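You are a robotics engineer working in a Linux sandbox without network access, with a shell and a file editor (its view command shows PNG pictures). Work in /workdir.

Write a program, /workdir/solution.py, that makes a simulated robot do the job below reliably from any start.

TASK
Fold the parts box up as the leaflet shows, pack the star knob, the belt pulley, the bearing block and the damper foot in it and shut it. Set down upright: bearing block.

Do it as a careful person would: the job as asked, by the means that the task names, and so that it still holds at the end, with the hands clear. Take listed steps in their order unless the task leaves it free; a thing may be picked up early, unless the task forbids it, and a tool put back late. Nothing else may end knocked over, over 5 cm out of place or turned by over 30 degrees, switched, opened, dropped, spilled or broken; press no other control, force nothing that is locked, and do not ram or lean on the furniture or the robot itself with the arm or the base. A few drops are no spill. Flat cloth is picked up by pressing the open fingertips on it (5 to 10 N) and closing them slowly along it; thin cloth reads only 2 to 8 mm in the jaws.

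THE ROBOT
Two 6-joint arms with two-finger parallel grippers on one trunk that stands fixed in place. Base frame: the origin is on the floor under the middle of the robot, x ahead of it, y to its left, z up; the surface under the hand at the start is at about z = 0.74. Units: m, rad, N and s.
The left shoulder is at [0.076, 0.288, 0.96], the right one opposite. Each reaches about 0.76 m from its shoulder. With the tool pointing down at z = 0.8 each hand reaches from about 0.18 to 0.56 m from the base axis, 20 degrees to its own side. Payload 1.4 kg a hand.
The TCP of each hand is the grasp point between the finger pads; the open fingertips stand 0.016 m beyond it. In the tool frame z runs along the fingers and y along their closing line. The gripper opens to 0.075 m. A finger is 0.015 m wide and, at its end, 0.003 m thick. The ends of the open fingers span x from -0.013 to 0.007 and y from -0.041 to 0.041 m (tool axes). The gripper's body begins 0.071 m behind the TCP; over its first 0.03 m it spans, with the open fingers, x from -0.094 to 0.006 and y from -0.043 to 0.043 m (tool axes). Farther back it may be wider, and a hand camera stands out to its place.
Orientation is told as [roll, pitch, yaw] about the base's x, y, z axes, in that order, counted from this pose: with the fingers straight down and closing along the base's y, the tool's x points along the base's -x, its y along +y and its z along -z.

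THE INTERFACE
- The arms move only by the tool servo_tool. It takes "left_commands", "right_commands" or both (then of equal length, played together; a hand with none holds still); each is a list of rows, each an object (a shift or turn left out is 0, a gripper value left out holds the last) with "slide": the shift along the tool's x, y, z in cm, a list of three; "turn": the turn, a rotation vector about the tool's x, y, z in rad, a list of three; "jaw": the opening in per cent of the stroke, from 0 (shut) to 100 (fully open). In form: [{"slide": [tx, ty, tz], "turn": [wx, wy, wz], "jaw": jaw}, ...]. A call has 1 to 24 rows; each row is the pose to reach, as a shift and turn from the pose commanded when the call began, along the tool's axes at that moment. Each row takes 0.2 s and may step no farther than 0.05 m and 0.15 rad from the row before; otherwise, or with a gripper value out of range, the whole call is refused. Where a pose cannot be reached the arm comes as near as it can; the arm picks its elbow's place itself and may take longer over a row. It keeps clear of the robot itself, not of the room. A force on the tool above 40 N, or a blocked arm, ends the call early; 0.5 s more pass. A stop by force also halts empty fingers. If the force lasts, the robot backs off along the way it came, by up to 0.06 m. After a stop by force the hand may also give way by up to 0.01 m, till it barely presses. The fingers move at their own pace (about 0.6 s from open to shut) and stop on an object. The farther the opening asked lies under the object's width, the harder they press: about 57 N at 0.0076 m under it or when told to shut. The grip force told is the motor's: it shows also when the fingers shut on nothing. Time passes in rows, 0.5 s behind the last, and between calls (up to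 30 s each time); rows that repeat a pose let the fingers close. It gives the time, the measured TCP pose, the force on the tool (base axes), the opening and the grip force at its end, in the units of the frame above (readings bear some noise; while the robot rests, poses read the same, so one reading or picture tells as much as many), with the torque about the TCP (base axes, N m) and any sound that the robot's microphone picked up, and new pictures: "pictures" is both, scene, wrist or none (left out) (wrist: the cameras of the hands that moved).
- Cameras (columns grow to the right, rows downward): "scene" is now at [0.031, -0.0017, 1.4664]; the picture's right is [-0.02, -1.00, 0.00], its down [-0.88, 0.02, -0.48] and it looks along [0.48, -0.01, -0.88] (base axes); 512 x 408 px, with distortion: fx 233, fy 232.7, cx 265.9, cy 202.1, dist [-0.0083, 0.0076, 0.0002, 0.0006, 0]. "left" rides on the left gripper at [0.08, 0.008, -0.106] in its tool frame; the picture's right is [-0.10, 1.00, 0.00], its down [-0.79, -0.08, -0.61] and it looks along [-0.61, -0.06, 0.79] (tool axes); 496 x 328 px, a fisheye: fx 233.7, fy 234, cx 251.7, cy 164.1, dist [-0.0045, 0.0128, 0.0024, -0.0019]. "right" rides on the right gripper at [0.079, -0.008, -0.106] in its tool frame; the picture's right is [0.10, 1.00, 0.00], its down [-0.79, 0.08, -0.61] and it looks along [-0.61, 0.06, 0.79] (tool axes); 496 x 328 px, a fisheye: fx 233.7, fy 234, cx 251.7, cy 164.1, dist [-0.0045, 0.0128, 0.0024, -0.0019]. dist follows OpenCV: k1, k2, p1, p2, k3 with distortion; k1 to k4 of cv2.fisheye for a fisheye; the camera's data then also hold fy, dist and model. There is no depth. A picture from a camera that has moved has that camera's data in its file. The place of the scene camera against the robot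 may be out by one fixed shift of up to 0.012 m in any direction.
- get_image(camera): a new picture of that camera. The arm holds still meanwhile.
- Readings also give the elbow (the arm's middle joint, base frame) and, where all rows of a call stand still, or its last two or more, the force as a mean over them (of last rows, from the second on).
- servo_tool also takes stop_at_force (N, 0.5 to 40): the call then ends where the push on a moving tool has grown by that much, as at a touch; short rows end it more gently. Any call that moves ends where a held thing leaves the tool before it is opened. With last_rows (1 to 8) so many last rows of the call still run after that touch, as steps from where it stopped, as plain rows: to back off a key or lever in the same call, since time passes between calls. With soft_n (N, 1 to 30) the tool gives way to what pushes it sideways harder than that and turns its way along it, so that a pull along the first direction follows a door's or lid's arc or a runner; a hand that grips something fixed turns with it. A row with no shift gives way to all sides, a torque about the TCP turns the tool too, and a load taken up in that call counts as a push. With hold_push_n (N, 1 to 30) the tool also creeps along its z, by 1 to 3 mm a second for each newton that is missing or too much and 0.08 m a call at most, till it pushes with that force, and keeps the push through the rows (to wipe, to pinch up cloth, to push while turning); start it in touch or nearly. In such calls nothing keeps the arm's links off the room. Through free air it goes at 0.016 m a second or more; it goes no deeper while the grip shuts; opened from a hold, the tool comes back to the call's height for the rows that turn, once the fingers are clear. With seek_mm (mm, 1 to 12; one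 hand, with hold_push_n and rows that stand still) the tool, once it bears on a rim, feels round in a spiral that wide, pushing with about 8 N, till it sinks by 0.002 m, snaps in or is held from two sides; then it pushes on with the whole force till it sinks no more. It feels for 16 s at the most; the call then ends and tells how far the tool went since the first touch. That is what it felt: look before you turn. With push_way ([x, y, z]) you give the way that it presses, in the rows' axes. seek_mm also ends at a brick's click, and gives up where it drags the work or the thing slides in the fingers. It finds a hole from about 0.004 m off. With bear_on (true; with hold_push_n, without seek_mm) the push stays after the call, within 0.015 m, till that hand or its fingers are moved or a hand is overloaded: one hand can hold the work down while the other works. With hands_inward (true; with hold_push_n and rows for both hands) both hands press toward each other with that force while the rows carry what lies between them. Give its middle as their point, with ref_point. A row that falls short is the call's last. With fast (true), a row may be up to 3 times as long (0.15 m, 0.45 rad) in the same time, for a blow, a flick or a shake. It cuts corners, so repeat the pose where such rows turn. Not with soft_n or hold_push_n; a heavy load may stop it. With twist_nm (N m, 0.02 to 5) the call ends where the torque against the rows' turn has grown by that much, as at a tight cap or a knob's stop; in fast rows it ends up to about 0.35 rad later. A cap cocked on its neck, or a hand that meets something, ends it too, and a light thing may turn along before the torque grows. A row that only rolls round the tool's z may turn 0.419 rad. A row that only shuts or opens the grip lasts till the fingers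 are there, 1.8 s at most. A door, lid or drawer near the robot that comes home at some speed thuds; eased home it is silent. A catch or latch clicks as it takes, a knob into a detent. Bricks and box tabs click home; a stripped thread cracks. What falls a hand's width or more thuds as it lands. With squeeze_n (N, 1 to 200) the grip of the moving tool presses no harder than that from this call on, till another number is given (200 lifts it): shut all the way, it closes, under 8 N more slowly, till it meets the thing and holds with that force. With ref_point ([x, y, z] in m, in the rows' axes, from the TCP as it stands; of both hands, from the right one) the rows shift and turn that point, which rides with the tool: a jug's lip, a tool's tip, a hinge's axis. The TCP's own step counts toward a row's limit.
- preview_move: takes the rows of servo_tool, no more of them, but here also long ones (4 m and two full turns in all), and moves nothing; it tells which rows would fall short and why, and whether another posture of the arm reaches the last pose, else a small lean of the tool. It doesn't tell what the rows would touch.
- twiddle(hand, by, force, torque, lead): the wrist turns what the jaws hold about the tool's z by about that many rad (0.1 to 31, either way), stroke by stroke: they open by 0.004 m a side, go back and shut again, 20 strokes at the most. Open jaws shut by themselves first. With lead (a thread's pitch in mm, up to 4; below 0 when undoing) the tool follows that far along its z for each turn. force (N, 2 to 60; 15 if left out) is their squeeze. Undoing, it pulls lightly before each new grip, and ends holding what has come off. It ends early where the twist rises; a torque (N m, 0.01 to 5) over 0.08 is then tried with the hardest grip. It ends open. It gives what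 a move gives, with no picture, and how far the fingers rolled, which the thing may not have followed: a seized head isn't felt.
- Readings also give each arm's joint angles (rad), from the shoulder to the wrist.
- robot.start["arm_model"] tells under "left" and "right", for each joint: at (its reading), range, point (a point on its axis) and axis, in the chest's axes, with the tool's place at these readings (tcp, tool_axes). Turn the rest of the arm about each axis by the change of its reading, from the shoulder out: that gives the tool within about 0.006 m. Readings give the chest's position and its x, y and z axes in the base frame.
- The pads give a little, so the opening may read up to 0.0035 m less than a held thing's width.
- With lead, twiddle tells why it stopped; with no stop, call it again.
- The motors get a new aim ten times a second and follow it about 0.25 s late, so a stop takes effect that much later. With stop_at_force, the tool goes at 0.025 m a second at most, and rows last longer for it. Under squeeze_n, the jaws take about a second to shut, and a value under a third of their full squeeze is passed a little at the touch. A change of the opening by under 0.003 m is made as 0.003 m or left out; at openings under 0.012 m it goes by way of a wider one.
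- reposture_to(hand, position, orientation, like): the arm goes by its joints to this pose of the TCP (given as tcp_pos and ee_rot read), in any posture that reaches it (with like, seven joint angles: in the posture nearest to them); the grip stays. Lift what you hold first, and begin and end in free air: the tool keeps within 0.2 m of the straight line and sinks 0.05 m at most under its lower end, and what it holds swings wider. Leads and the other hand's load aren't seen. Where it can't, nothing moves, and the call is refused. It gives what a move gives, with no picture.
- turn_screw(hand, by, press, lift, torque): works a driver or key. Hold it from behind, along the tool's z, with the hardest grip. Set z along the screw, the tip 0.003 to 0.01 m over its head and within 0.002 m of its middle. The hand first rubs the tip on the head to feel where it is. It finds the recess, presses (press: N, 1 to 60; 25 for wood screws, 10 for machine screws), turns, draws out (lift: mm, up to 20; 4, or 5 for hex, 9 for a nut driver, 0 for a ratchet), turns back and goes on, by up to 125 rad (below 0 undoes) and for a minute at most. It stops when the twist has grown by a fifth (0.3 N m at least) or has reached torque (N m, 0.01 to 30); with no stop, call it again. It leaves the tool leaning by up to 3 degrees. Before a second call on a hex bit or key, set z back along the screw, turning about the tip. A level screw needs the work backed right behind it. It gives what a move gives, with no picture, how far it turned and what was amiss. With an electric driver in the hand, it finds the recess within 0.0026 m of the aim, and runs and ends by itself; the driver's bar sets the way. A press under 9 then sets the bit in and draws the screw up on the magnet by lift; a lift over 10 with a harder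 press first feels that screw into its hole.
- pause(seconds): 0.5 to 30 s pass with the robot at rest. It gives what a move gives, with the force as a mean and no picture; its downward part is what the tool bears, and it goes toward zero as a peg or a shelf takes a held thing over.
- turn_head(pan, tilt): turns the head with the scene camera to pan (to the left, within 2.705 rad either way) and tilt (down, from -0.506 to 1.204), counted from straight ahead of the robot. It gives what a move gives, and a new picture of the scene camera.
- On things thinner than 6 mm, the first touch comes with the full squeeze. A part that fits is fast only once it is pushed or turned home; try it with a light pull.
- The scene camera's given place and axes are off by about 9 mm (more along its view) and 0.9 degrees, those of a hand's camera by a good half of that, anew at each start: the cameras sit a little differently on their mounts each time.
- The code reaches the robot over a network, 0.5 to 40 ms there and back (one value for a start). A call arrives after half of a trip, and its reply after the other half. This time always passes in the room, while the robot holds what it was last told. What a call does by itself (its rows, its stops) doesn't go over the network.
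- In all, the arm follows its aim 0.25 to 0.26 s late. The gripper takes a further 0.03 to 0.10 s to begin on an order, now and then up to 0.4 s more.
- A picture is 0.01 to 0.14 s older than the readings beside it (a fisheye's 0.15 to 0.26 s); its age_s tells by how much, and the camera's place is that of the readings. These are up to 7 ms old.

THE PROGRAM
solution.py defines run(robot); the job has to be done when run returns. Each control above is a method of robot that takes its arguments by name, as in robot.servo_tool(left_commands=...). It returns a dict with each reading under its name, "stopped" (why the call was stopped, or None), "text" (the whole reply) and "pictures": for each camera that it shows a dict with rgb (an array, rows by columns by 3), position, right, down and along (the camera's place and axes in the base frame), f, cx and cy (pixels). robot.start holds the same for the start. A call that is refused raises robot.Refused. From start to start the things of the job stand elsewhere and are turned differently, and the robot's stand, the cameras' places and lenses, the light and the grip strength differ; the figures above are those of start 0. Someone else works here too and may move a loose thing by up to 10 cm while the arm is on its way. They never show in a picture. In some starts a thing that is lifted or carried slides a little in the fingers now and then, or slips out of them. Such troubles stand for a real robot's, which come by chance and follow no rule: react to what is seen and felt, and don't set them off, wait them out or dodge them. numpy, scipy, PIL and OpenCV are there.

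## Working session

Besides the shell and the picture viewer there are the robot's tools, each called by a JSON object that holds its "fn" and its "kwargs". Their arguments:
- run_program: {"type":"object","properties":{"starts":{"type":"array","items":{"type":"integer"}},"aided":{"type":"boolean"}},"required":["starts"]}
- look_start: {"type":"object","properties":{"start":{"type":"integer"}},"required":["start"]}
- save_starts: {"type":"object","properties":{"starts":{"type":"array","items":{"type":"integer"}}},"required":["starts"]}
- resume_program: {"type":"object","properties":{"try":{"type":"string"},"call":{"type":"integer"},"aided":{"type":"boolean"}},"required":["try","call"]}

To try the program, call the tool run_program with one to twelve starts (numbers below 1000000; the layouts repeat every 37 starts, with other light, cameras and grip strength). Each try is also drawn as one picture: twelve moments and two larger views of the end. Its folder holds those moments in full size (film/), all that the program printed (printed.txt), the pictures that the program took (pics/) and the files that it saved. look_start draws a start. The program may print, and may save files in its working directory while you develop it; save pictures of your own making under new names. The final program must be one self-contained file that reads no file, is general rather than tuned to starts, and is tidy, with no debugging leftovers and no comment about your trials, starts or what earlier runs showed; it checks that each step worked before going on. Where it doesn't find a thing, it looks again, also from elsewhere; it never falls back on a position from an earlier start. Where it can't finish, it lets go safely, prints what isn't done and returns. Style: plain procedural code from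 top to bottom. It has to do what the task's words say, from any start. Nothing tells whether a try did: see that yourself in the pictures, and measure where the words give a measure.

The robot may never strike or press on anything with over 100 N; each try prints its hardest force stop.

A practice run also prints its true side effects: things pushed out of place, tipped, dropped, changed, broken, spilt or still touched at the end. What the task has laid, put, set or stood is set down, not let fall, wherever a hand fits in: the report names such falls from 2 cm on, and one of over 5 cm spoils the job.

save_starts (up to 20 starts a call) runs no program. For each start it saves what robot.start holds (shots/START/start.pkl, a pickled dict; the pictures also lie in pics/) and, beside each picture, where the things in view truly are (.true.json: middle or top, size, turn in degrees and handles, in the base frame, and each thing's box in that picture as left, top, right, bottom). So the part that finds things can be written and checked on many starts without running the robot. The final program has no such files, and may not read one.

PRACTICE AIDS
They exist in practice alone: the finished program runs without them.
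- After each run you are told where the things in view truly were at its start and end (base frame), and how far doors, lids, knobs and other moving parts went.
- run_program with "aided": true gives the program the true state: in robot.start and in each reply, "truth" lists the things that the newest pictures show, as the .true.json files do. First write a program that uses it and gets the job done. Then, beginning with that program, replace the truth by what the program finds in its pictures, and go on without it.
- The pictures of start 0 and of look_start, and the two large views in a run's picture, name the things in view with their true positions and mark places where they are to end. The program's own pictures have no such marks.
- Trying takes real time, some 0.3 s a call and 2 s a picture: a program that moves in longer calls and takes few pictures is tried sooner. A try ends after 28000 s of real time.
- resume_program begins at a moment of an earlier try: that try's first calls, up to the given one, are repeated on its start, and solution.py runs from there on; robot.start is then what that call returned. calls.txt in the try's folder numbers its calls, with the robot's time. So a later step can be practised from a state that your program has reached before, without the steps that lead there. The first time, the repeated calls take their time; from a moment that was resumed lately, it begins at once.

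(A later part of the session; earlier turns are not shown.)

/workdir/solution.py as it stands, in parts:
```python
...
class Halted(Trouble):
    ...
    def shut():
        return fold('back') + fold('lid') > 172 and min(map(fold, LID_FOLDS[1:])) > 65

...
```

View /workdir/runs/150_start190/film.png

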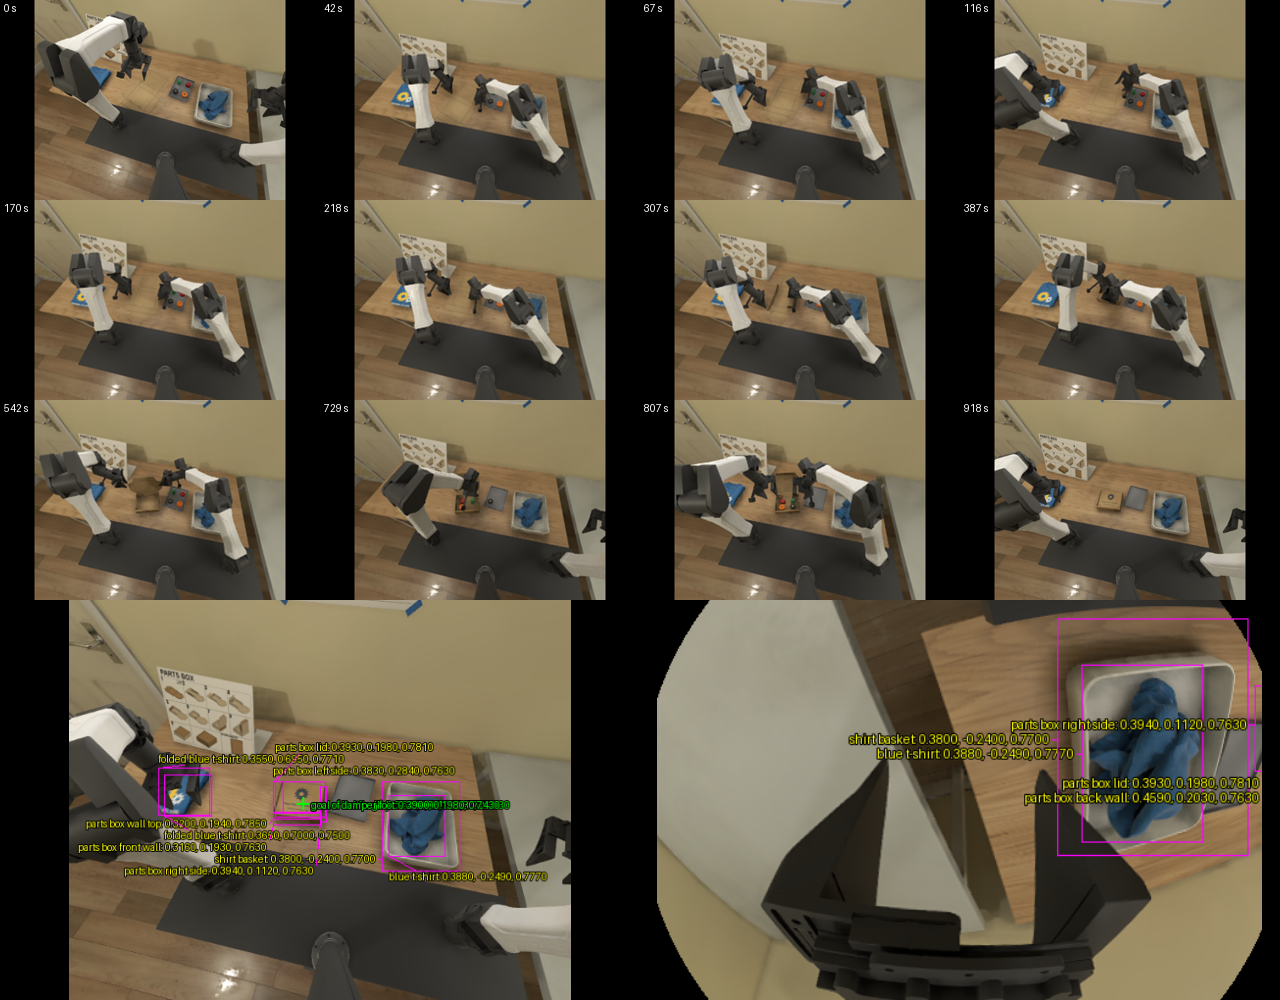

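```bash
cd /workdir && cat > tools/ends.py <<'E'
import sys,glob,cv2,numpy as np,re
runs=sorted(glob.glob('/workdir/runs/%s_start*'%sys.argv[1]))
def pairs(run):
    L=sorted(glob.glob(run+'/pics/*_left.png'),key=lambda f:int(f.split('/')[-1].split('_')[0]))
    return [(f,f.replace('_left','_right')) for f in L if glob.glob(f.replace('_left','_right'))]
def tile(f,label):
    im=cv2.imread(f)[0:230,90:400]; im=cv2.resize(im,(310,230)); cv2.putText(im,label,(3,14),0,.5,(0,255,255),1); return im
for name,k in (('packed',-4),('shut',-1)):
    ims=[]
    for r in runs:
        p=pairs(r)[k]; ims+=[tile(p[0],r[-3:]+' L'),tile(p[1],r[-3:]+' R')]
    ims+=[0*ims[0]]*(-len(ims)%4)
    cv2.imwrite('/workdir/v/%s.png'%name,np.vstack([np.hstack(ims[i:i+4]) for i in range(0,len(ims),4)]))
E
python tools/ends.py 150; cat runs/150_start*/printed.txt | sort | uniq -c
```

```text
     10 The box is folded, packed and shut.
      1 packing: the star knob is not between the fingers
```

View /workdir/v/packed.png

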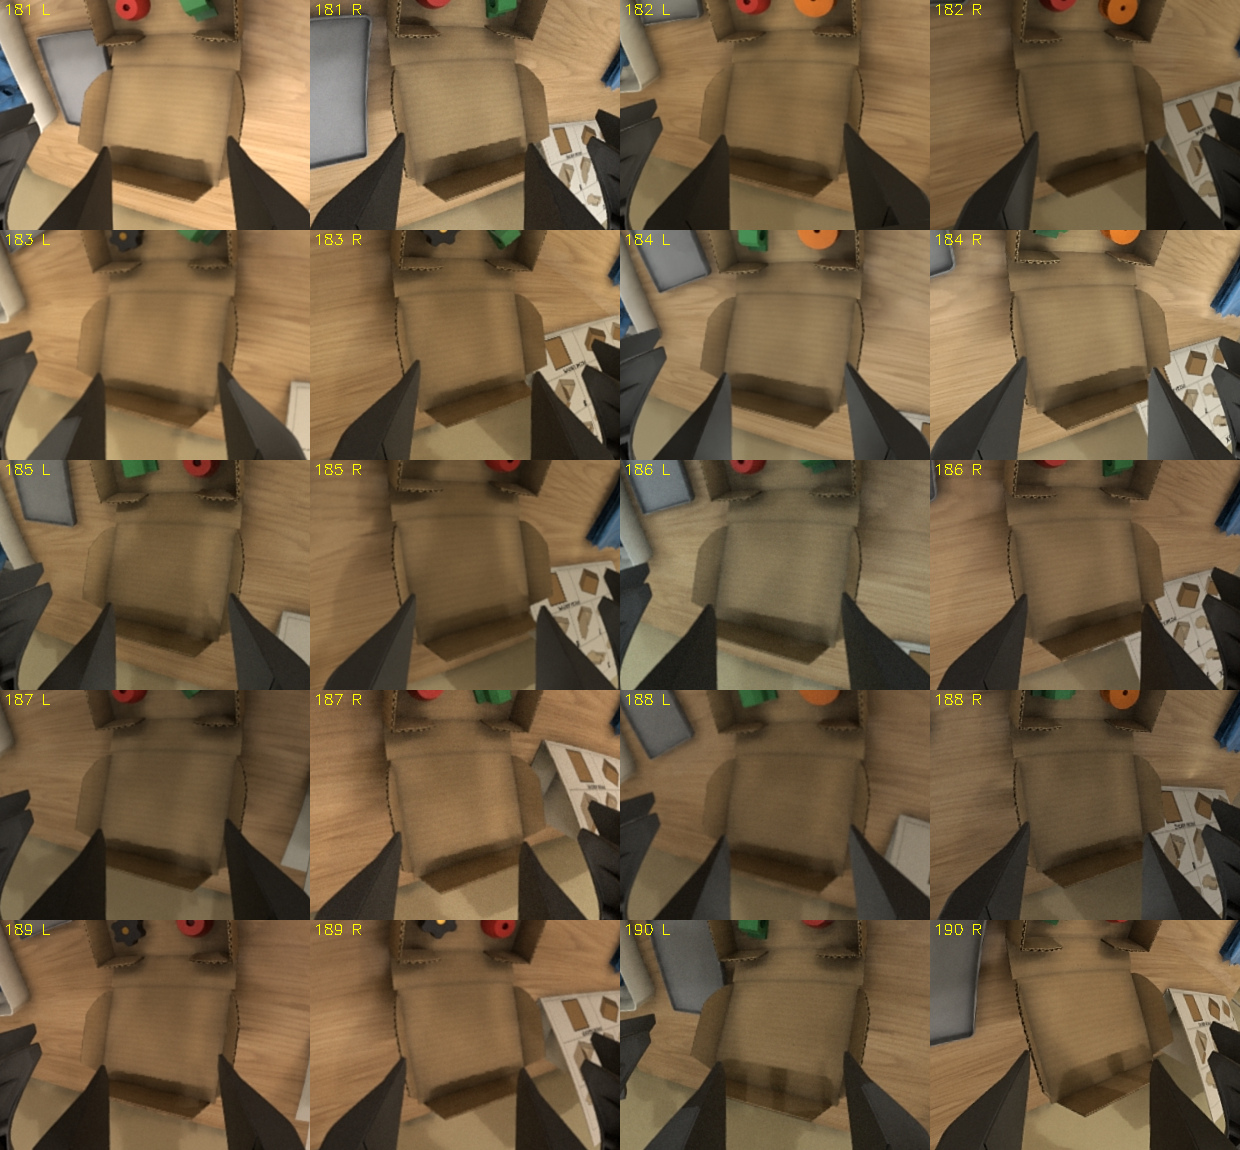

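View /workdir/v/shut.png

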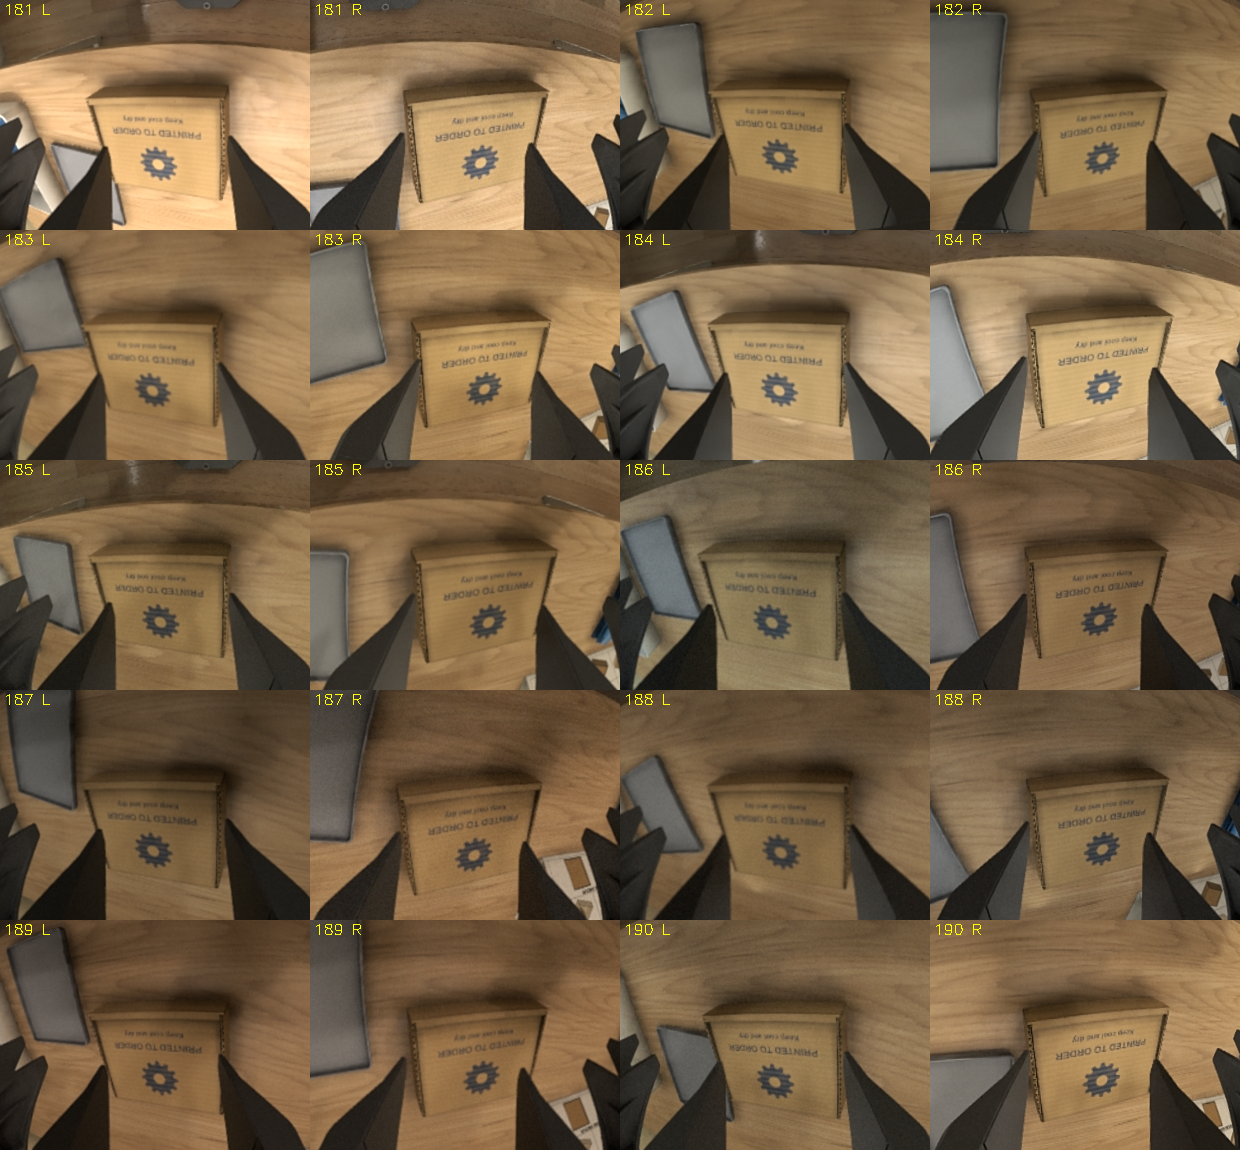

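```bash
cd /workdir && python - <<'E'
import sys,glob,cv2,numpy as np
sys.argv=['','150']; src=open('tools/ends.py').read().split('for name,k')[0]; exec(src)
ims=[]
for r in runs:
    for f,l in zip(pairs(r)[-3],'LR'):
        im=cv2.resize(cv2.imread(f)[25:160,150:332],(310,230),interpolation=cv2.INTER_CUBIC); im=np.clip(im*(115/im.mean()),0,255).astype(np.uint8); cv2.putText(im,r[-3:]+l,(3,14),0,.5,(0,255,255),1); ims.append(im)
cv2.imwrite('v/packed.png',np.vstack([np.hstack(ims[i:i+4]) for i in range(0,20,4)]))
E
```

```text
(no output)
```

View /workdir/v/packed.png

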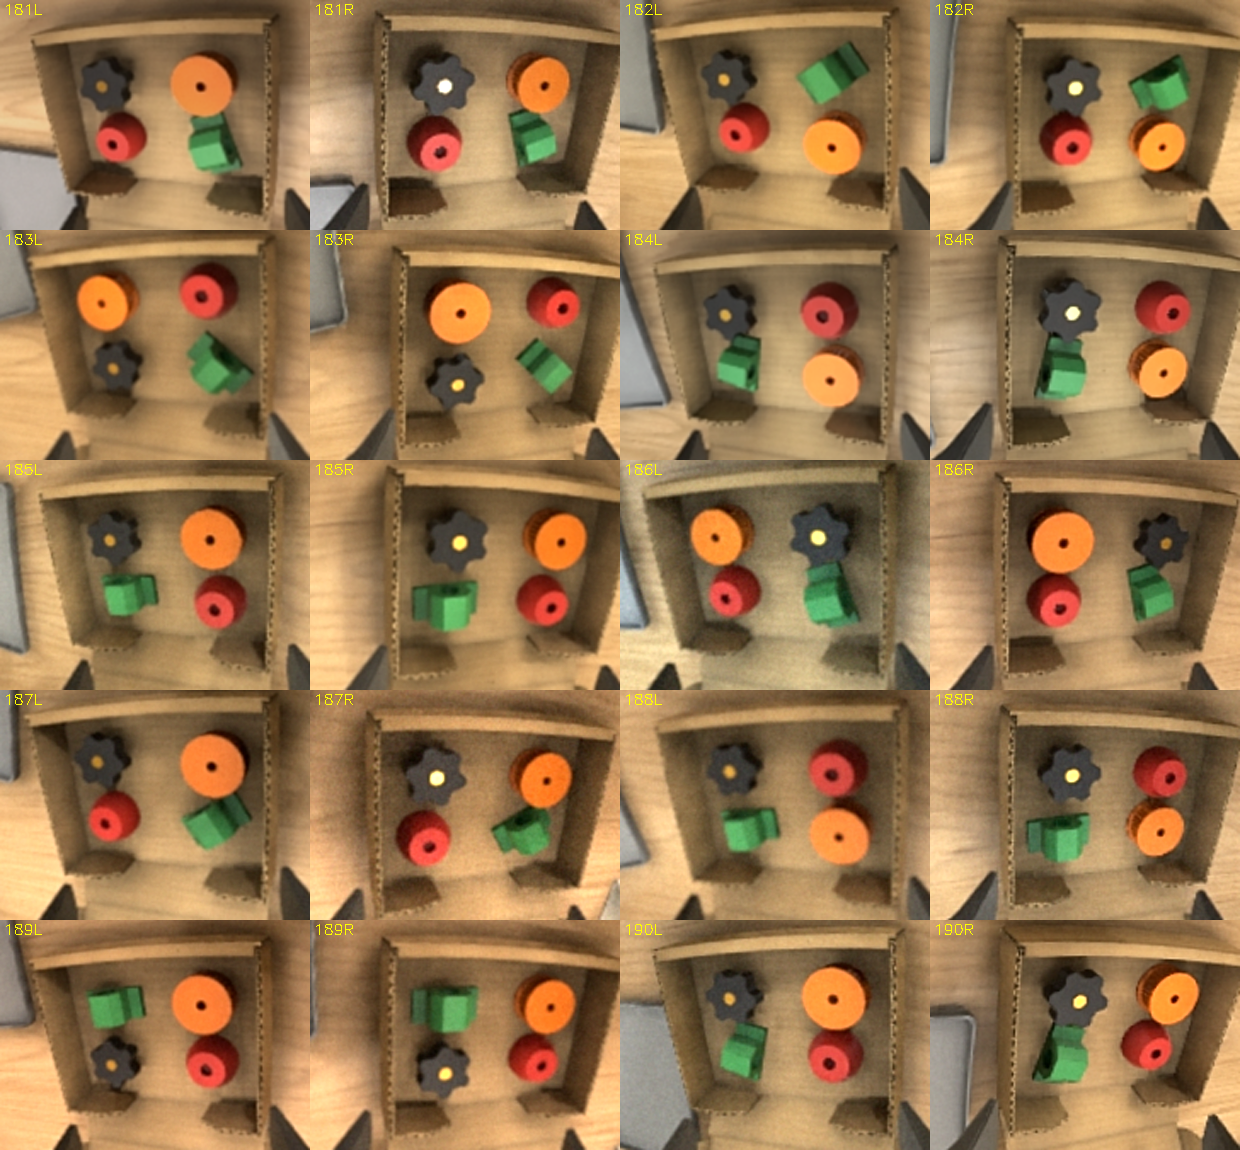

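```bash
cd /workdir
python - <<'E'
s=open('/workdir/tools/ends.py').read().split('for name,k')[0]
s+='''def sheet(name,k,crop):
    ims=[]
    for r in runs:
        f=pairs(r)[k][0]; im=cv2.resize(cv2.imread(f)[crop],(250,185),interpolation=cv2.INTER_CUBIC); im=np.clip(im*(115/im.mean()),0,255).astype(np.uint8)
        cv2.putText(im,r[-3:],(3,14),0,.5,(0,255,255),1); ims.append(im)
    ims+=[0*ims[0]]*(-len(ims)%5)
    return np.vstack([np.hstack(ims[i:i+5]) for i in range(0,len(ims),5)])
cv2.imwrite('/workdir/v/ends.png',np.vstack([sheet('packed',-3,np.s_[25:160,150:332]),sheet('shut',-1,np.s_[40:230,120:377])]))
'''
open('/workdir/tools/ends.py','w').write(s)
E
cmp solution.py old/final_150.py
```

```text
(no output)
```

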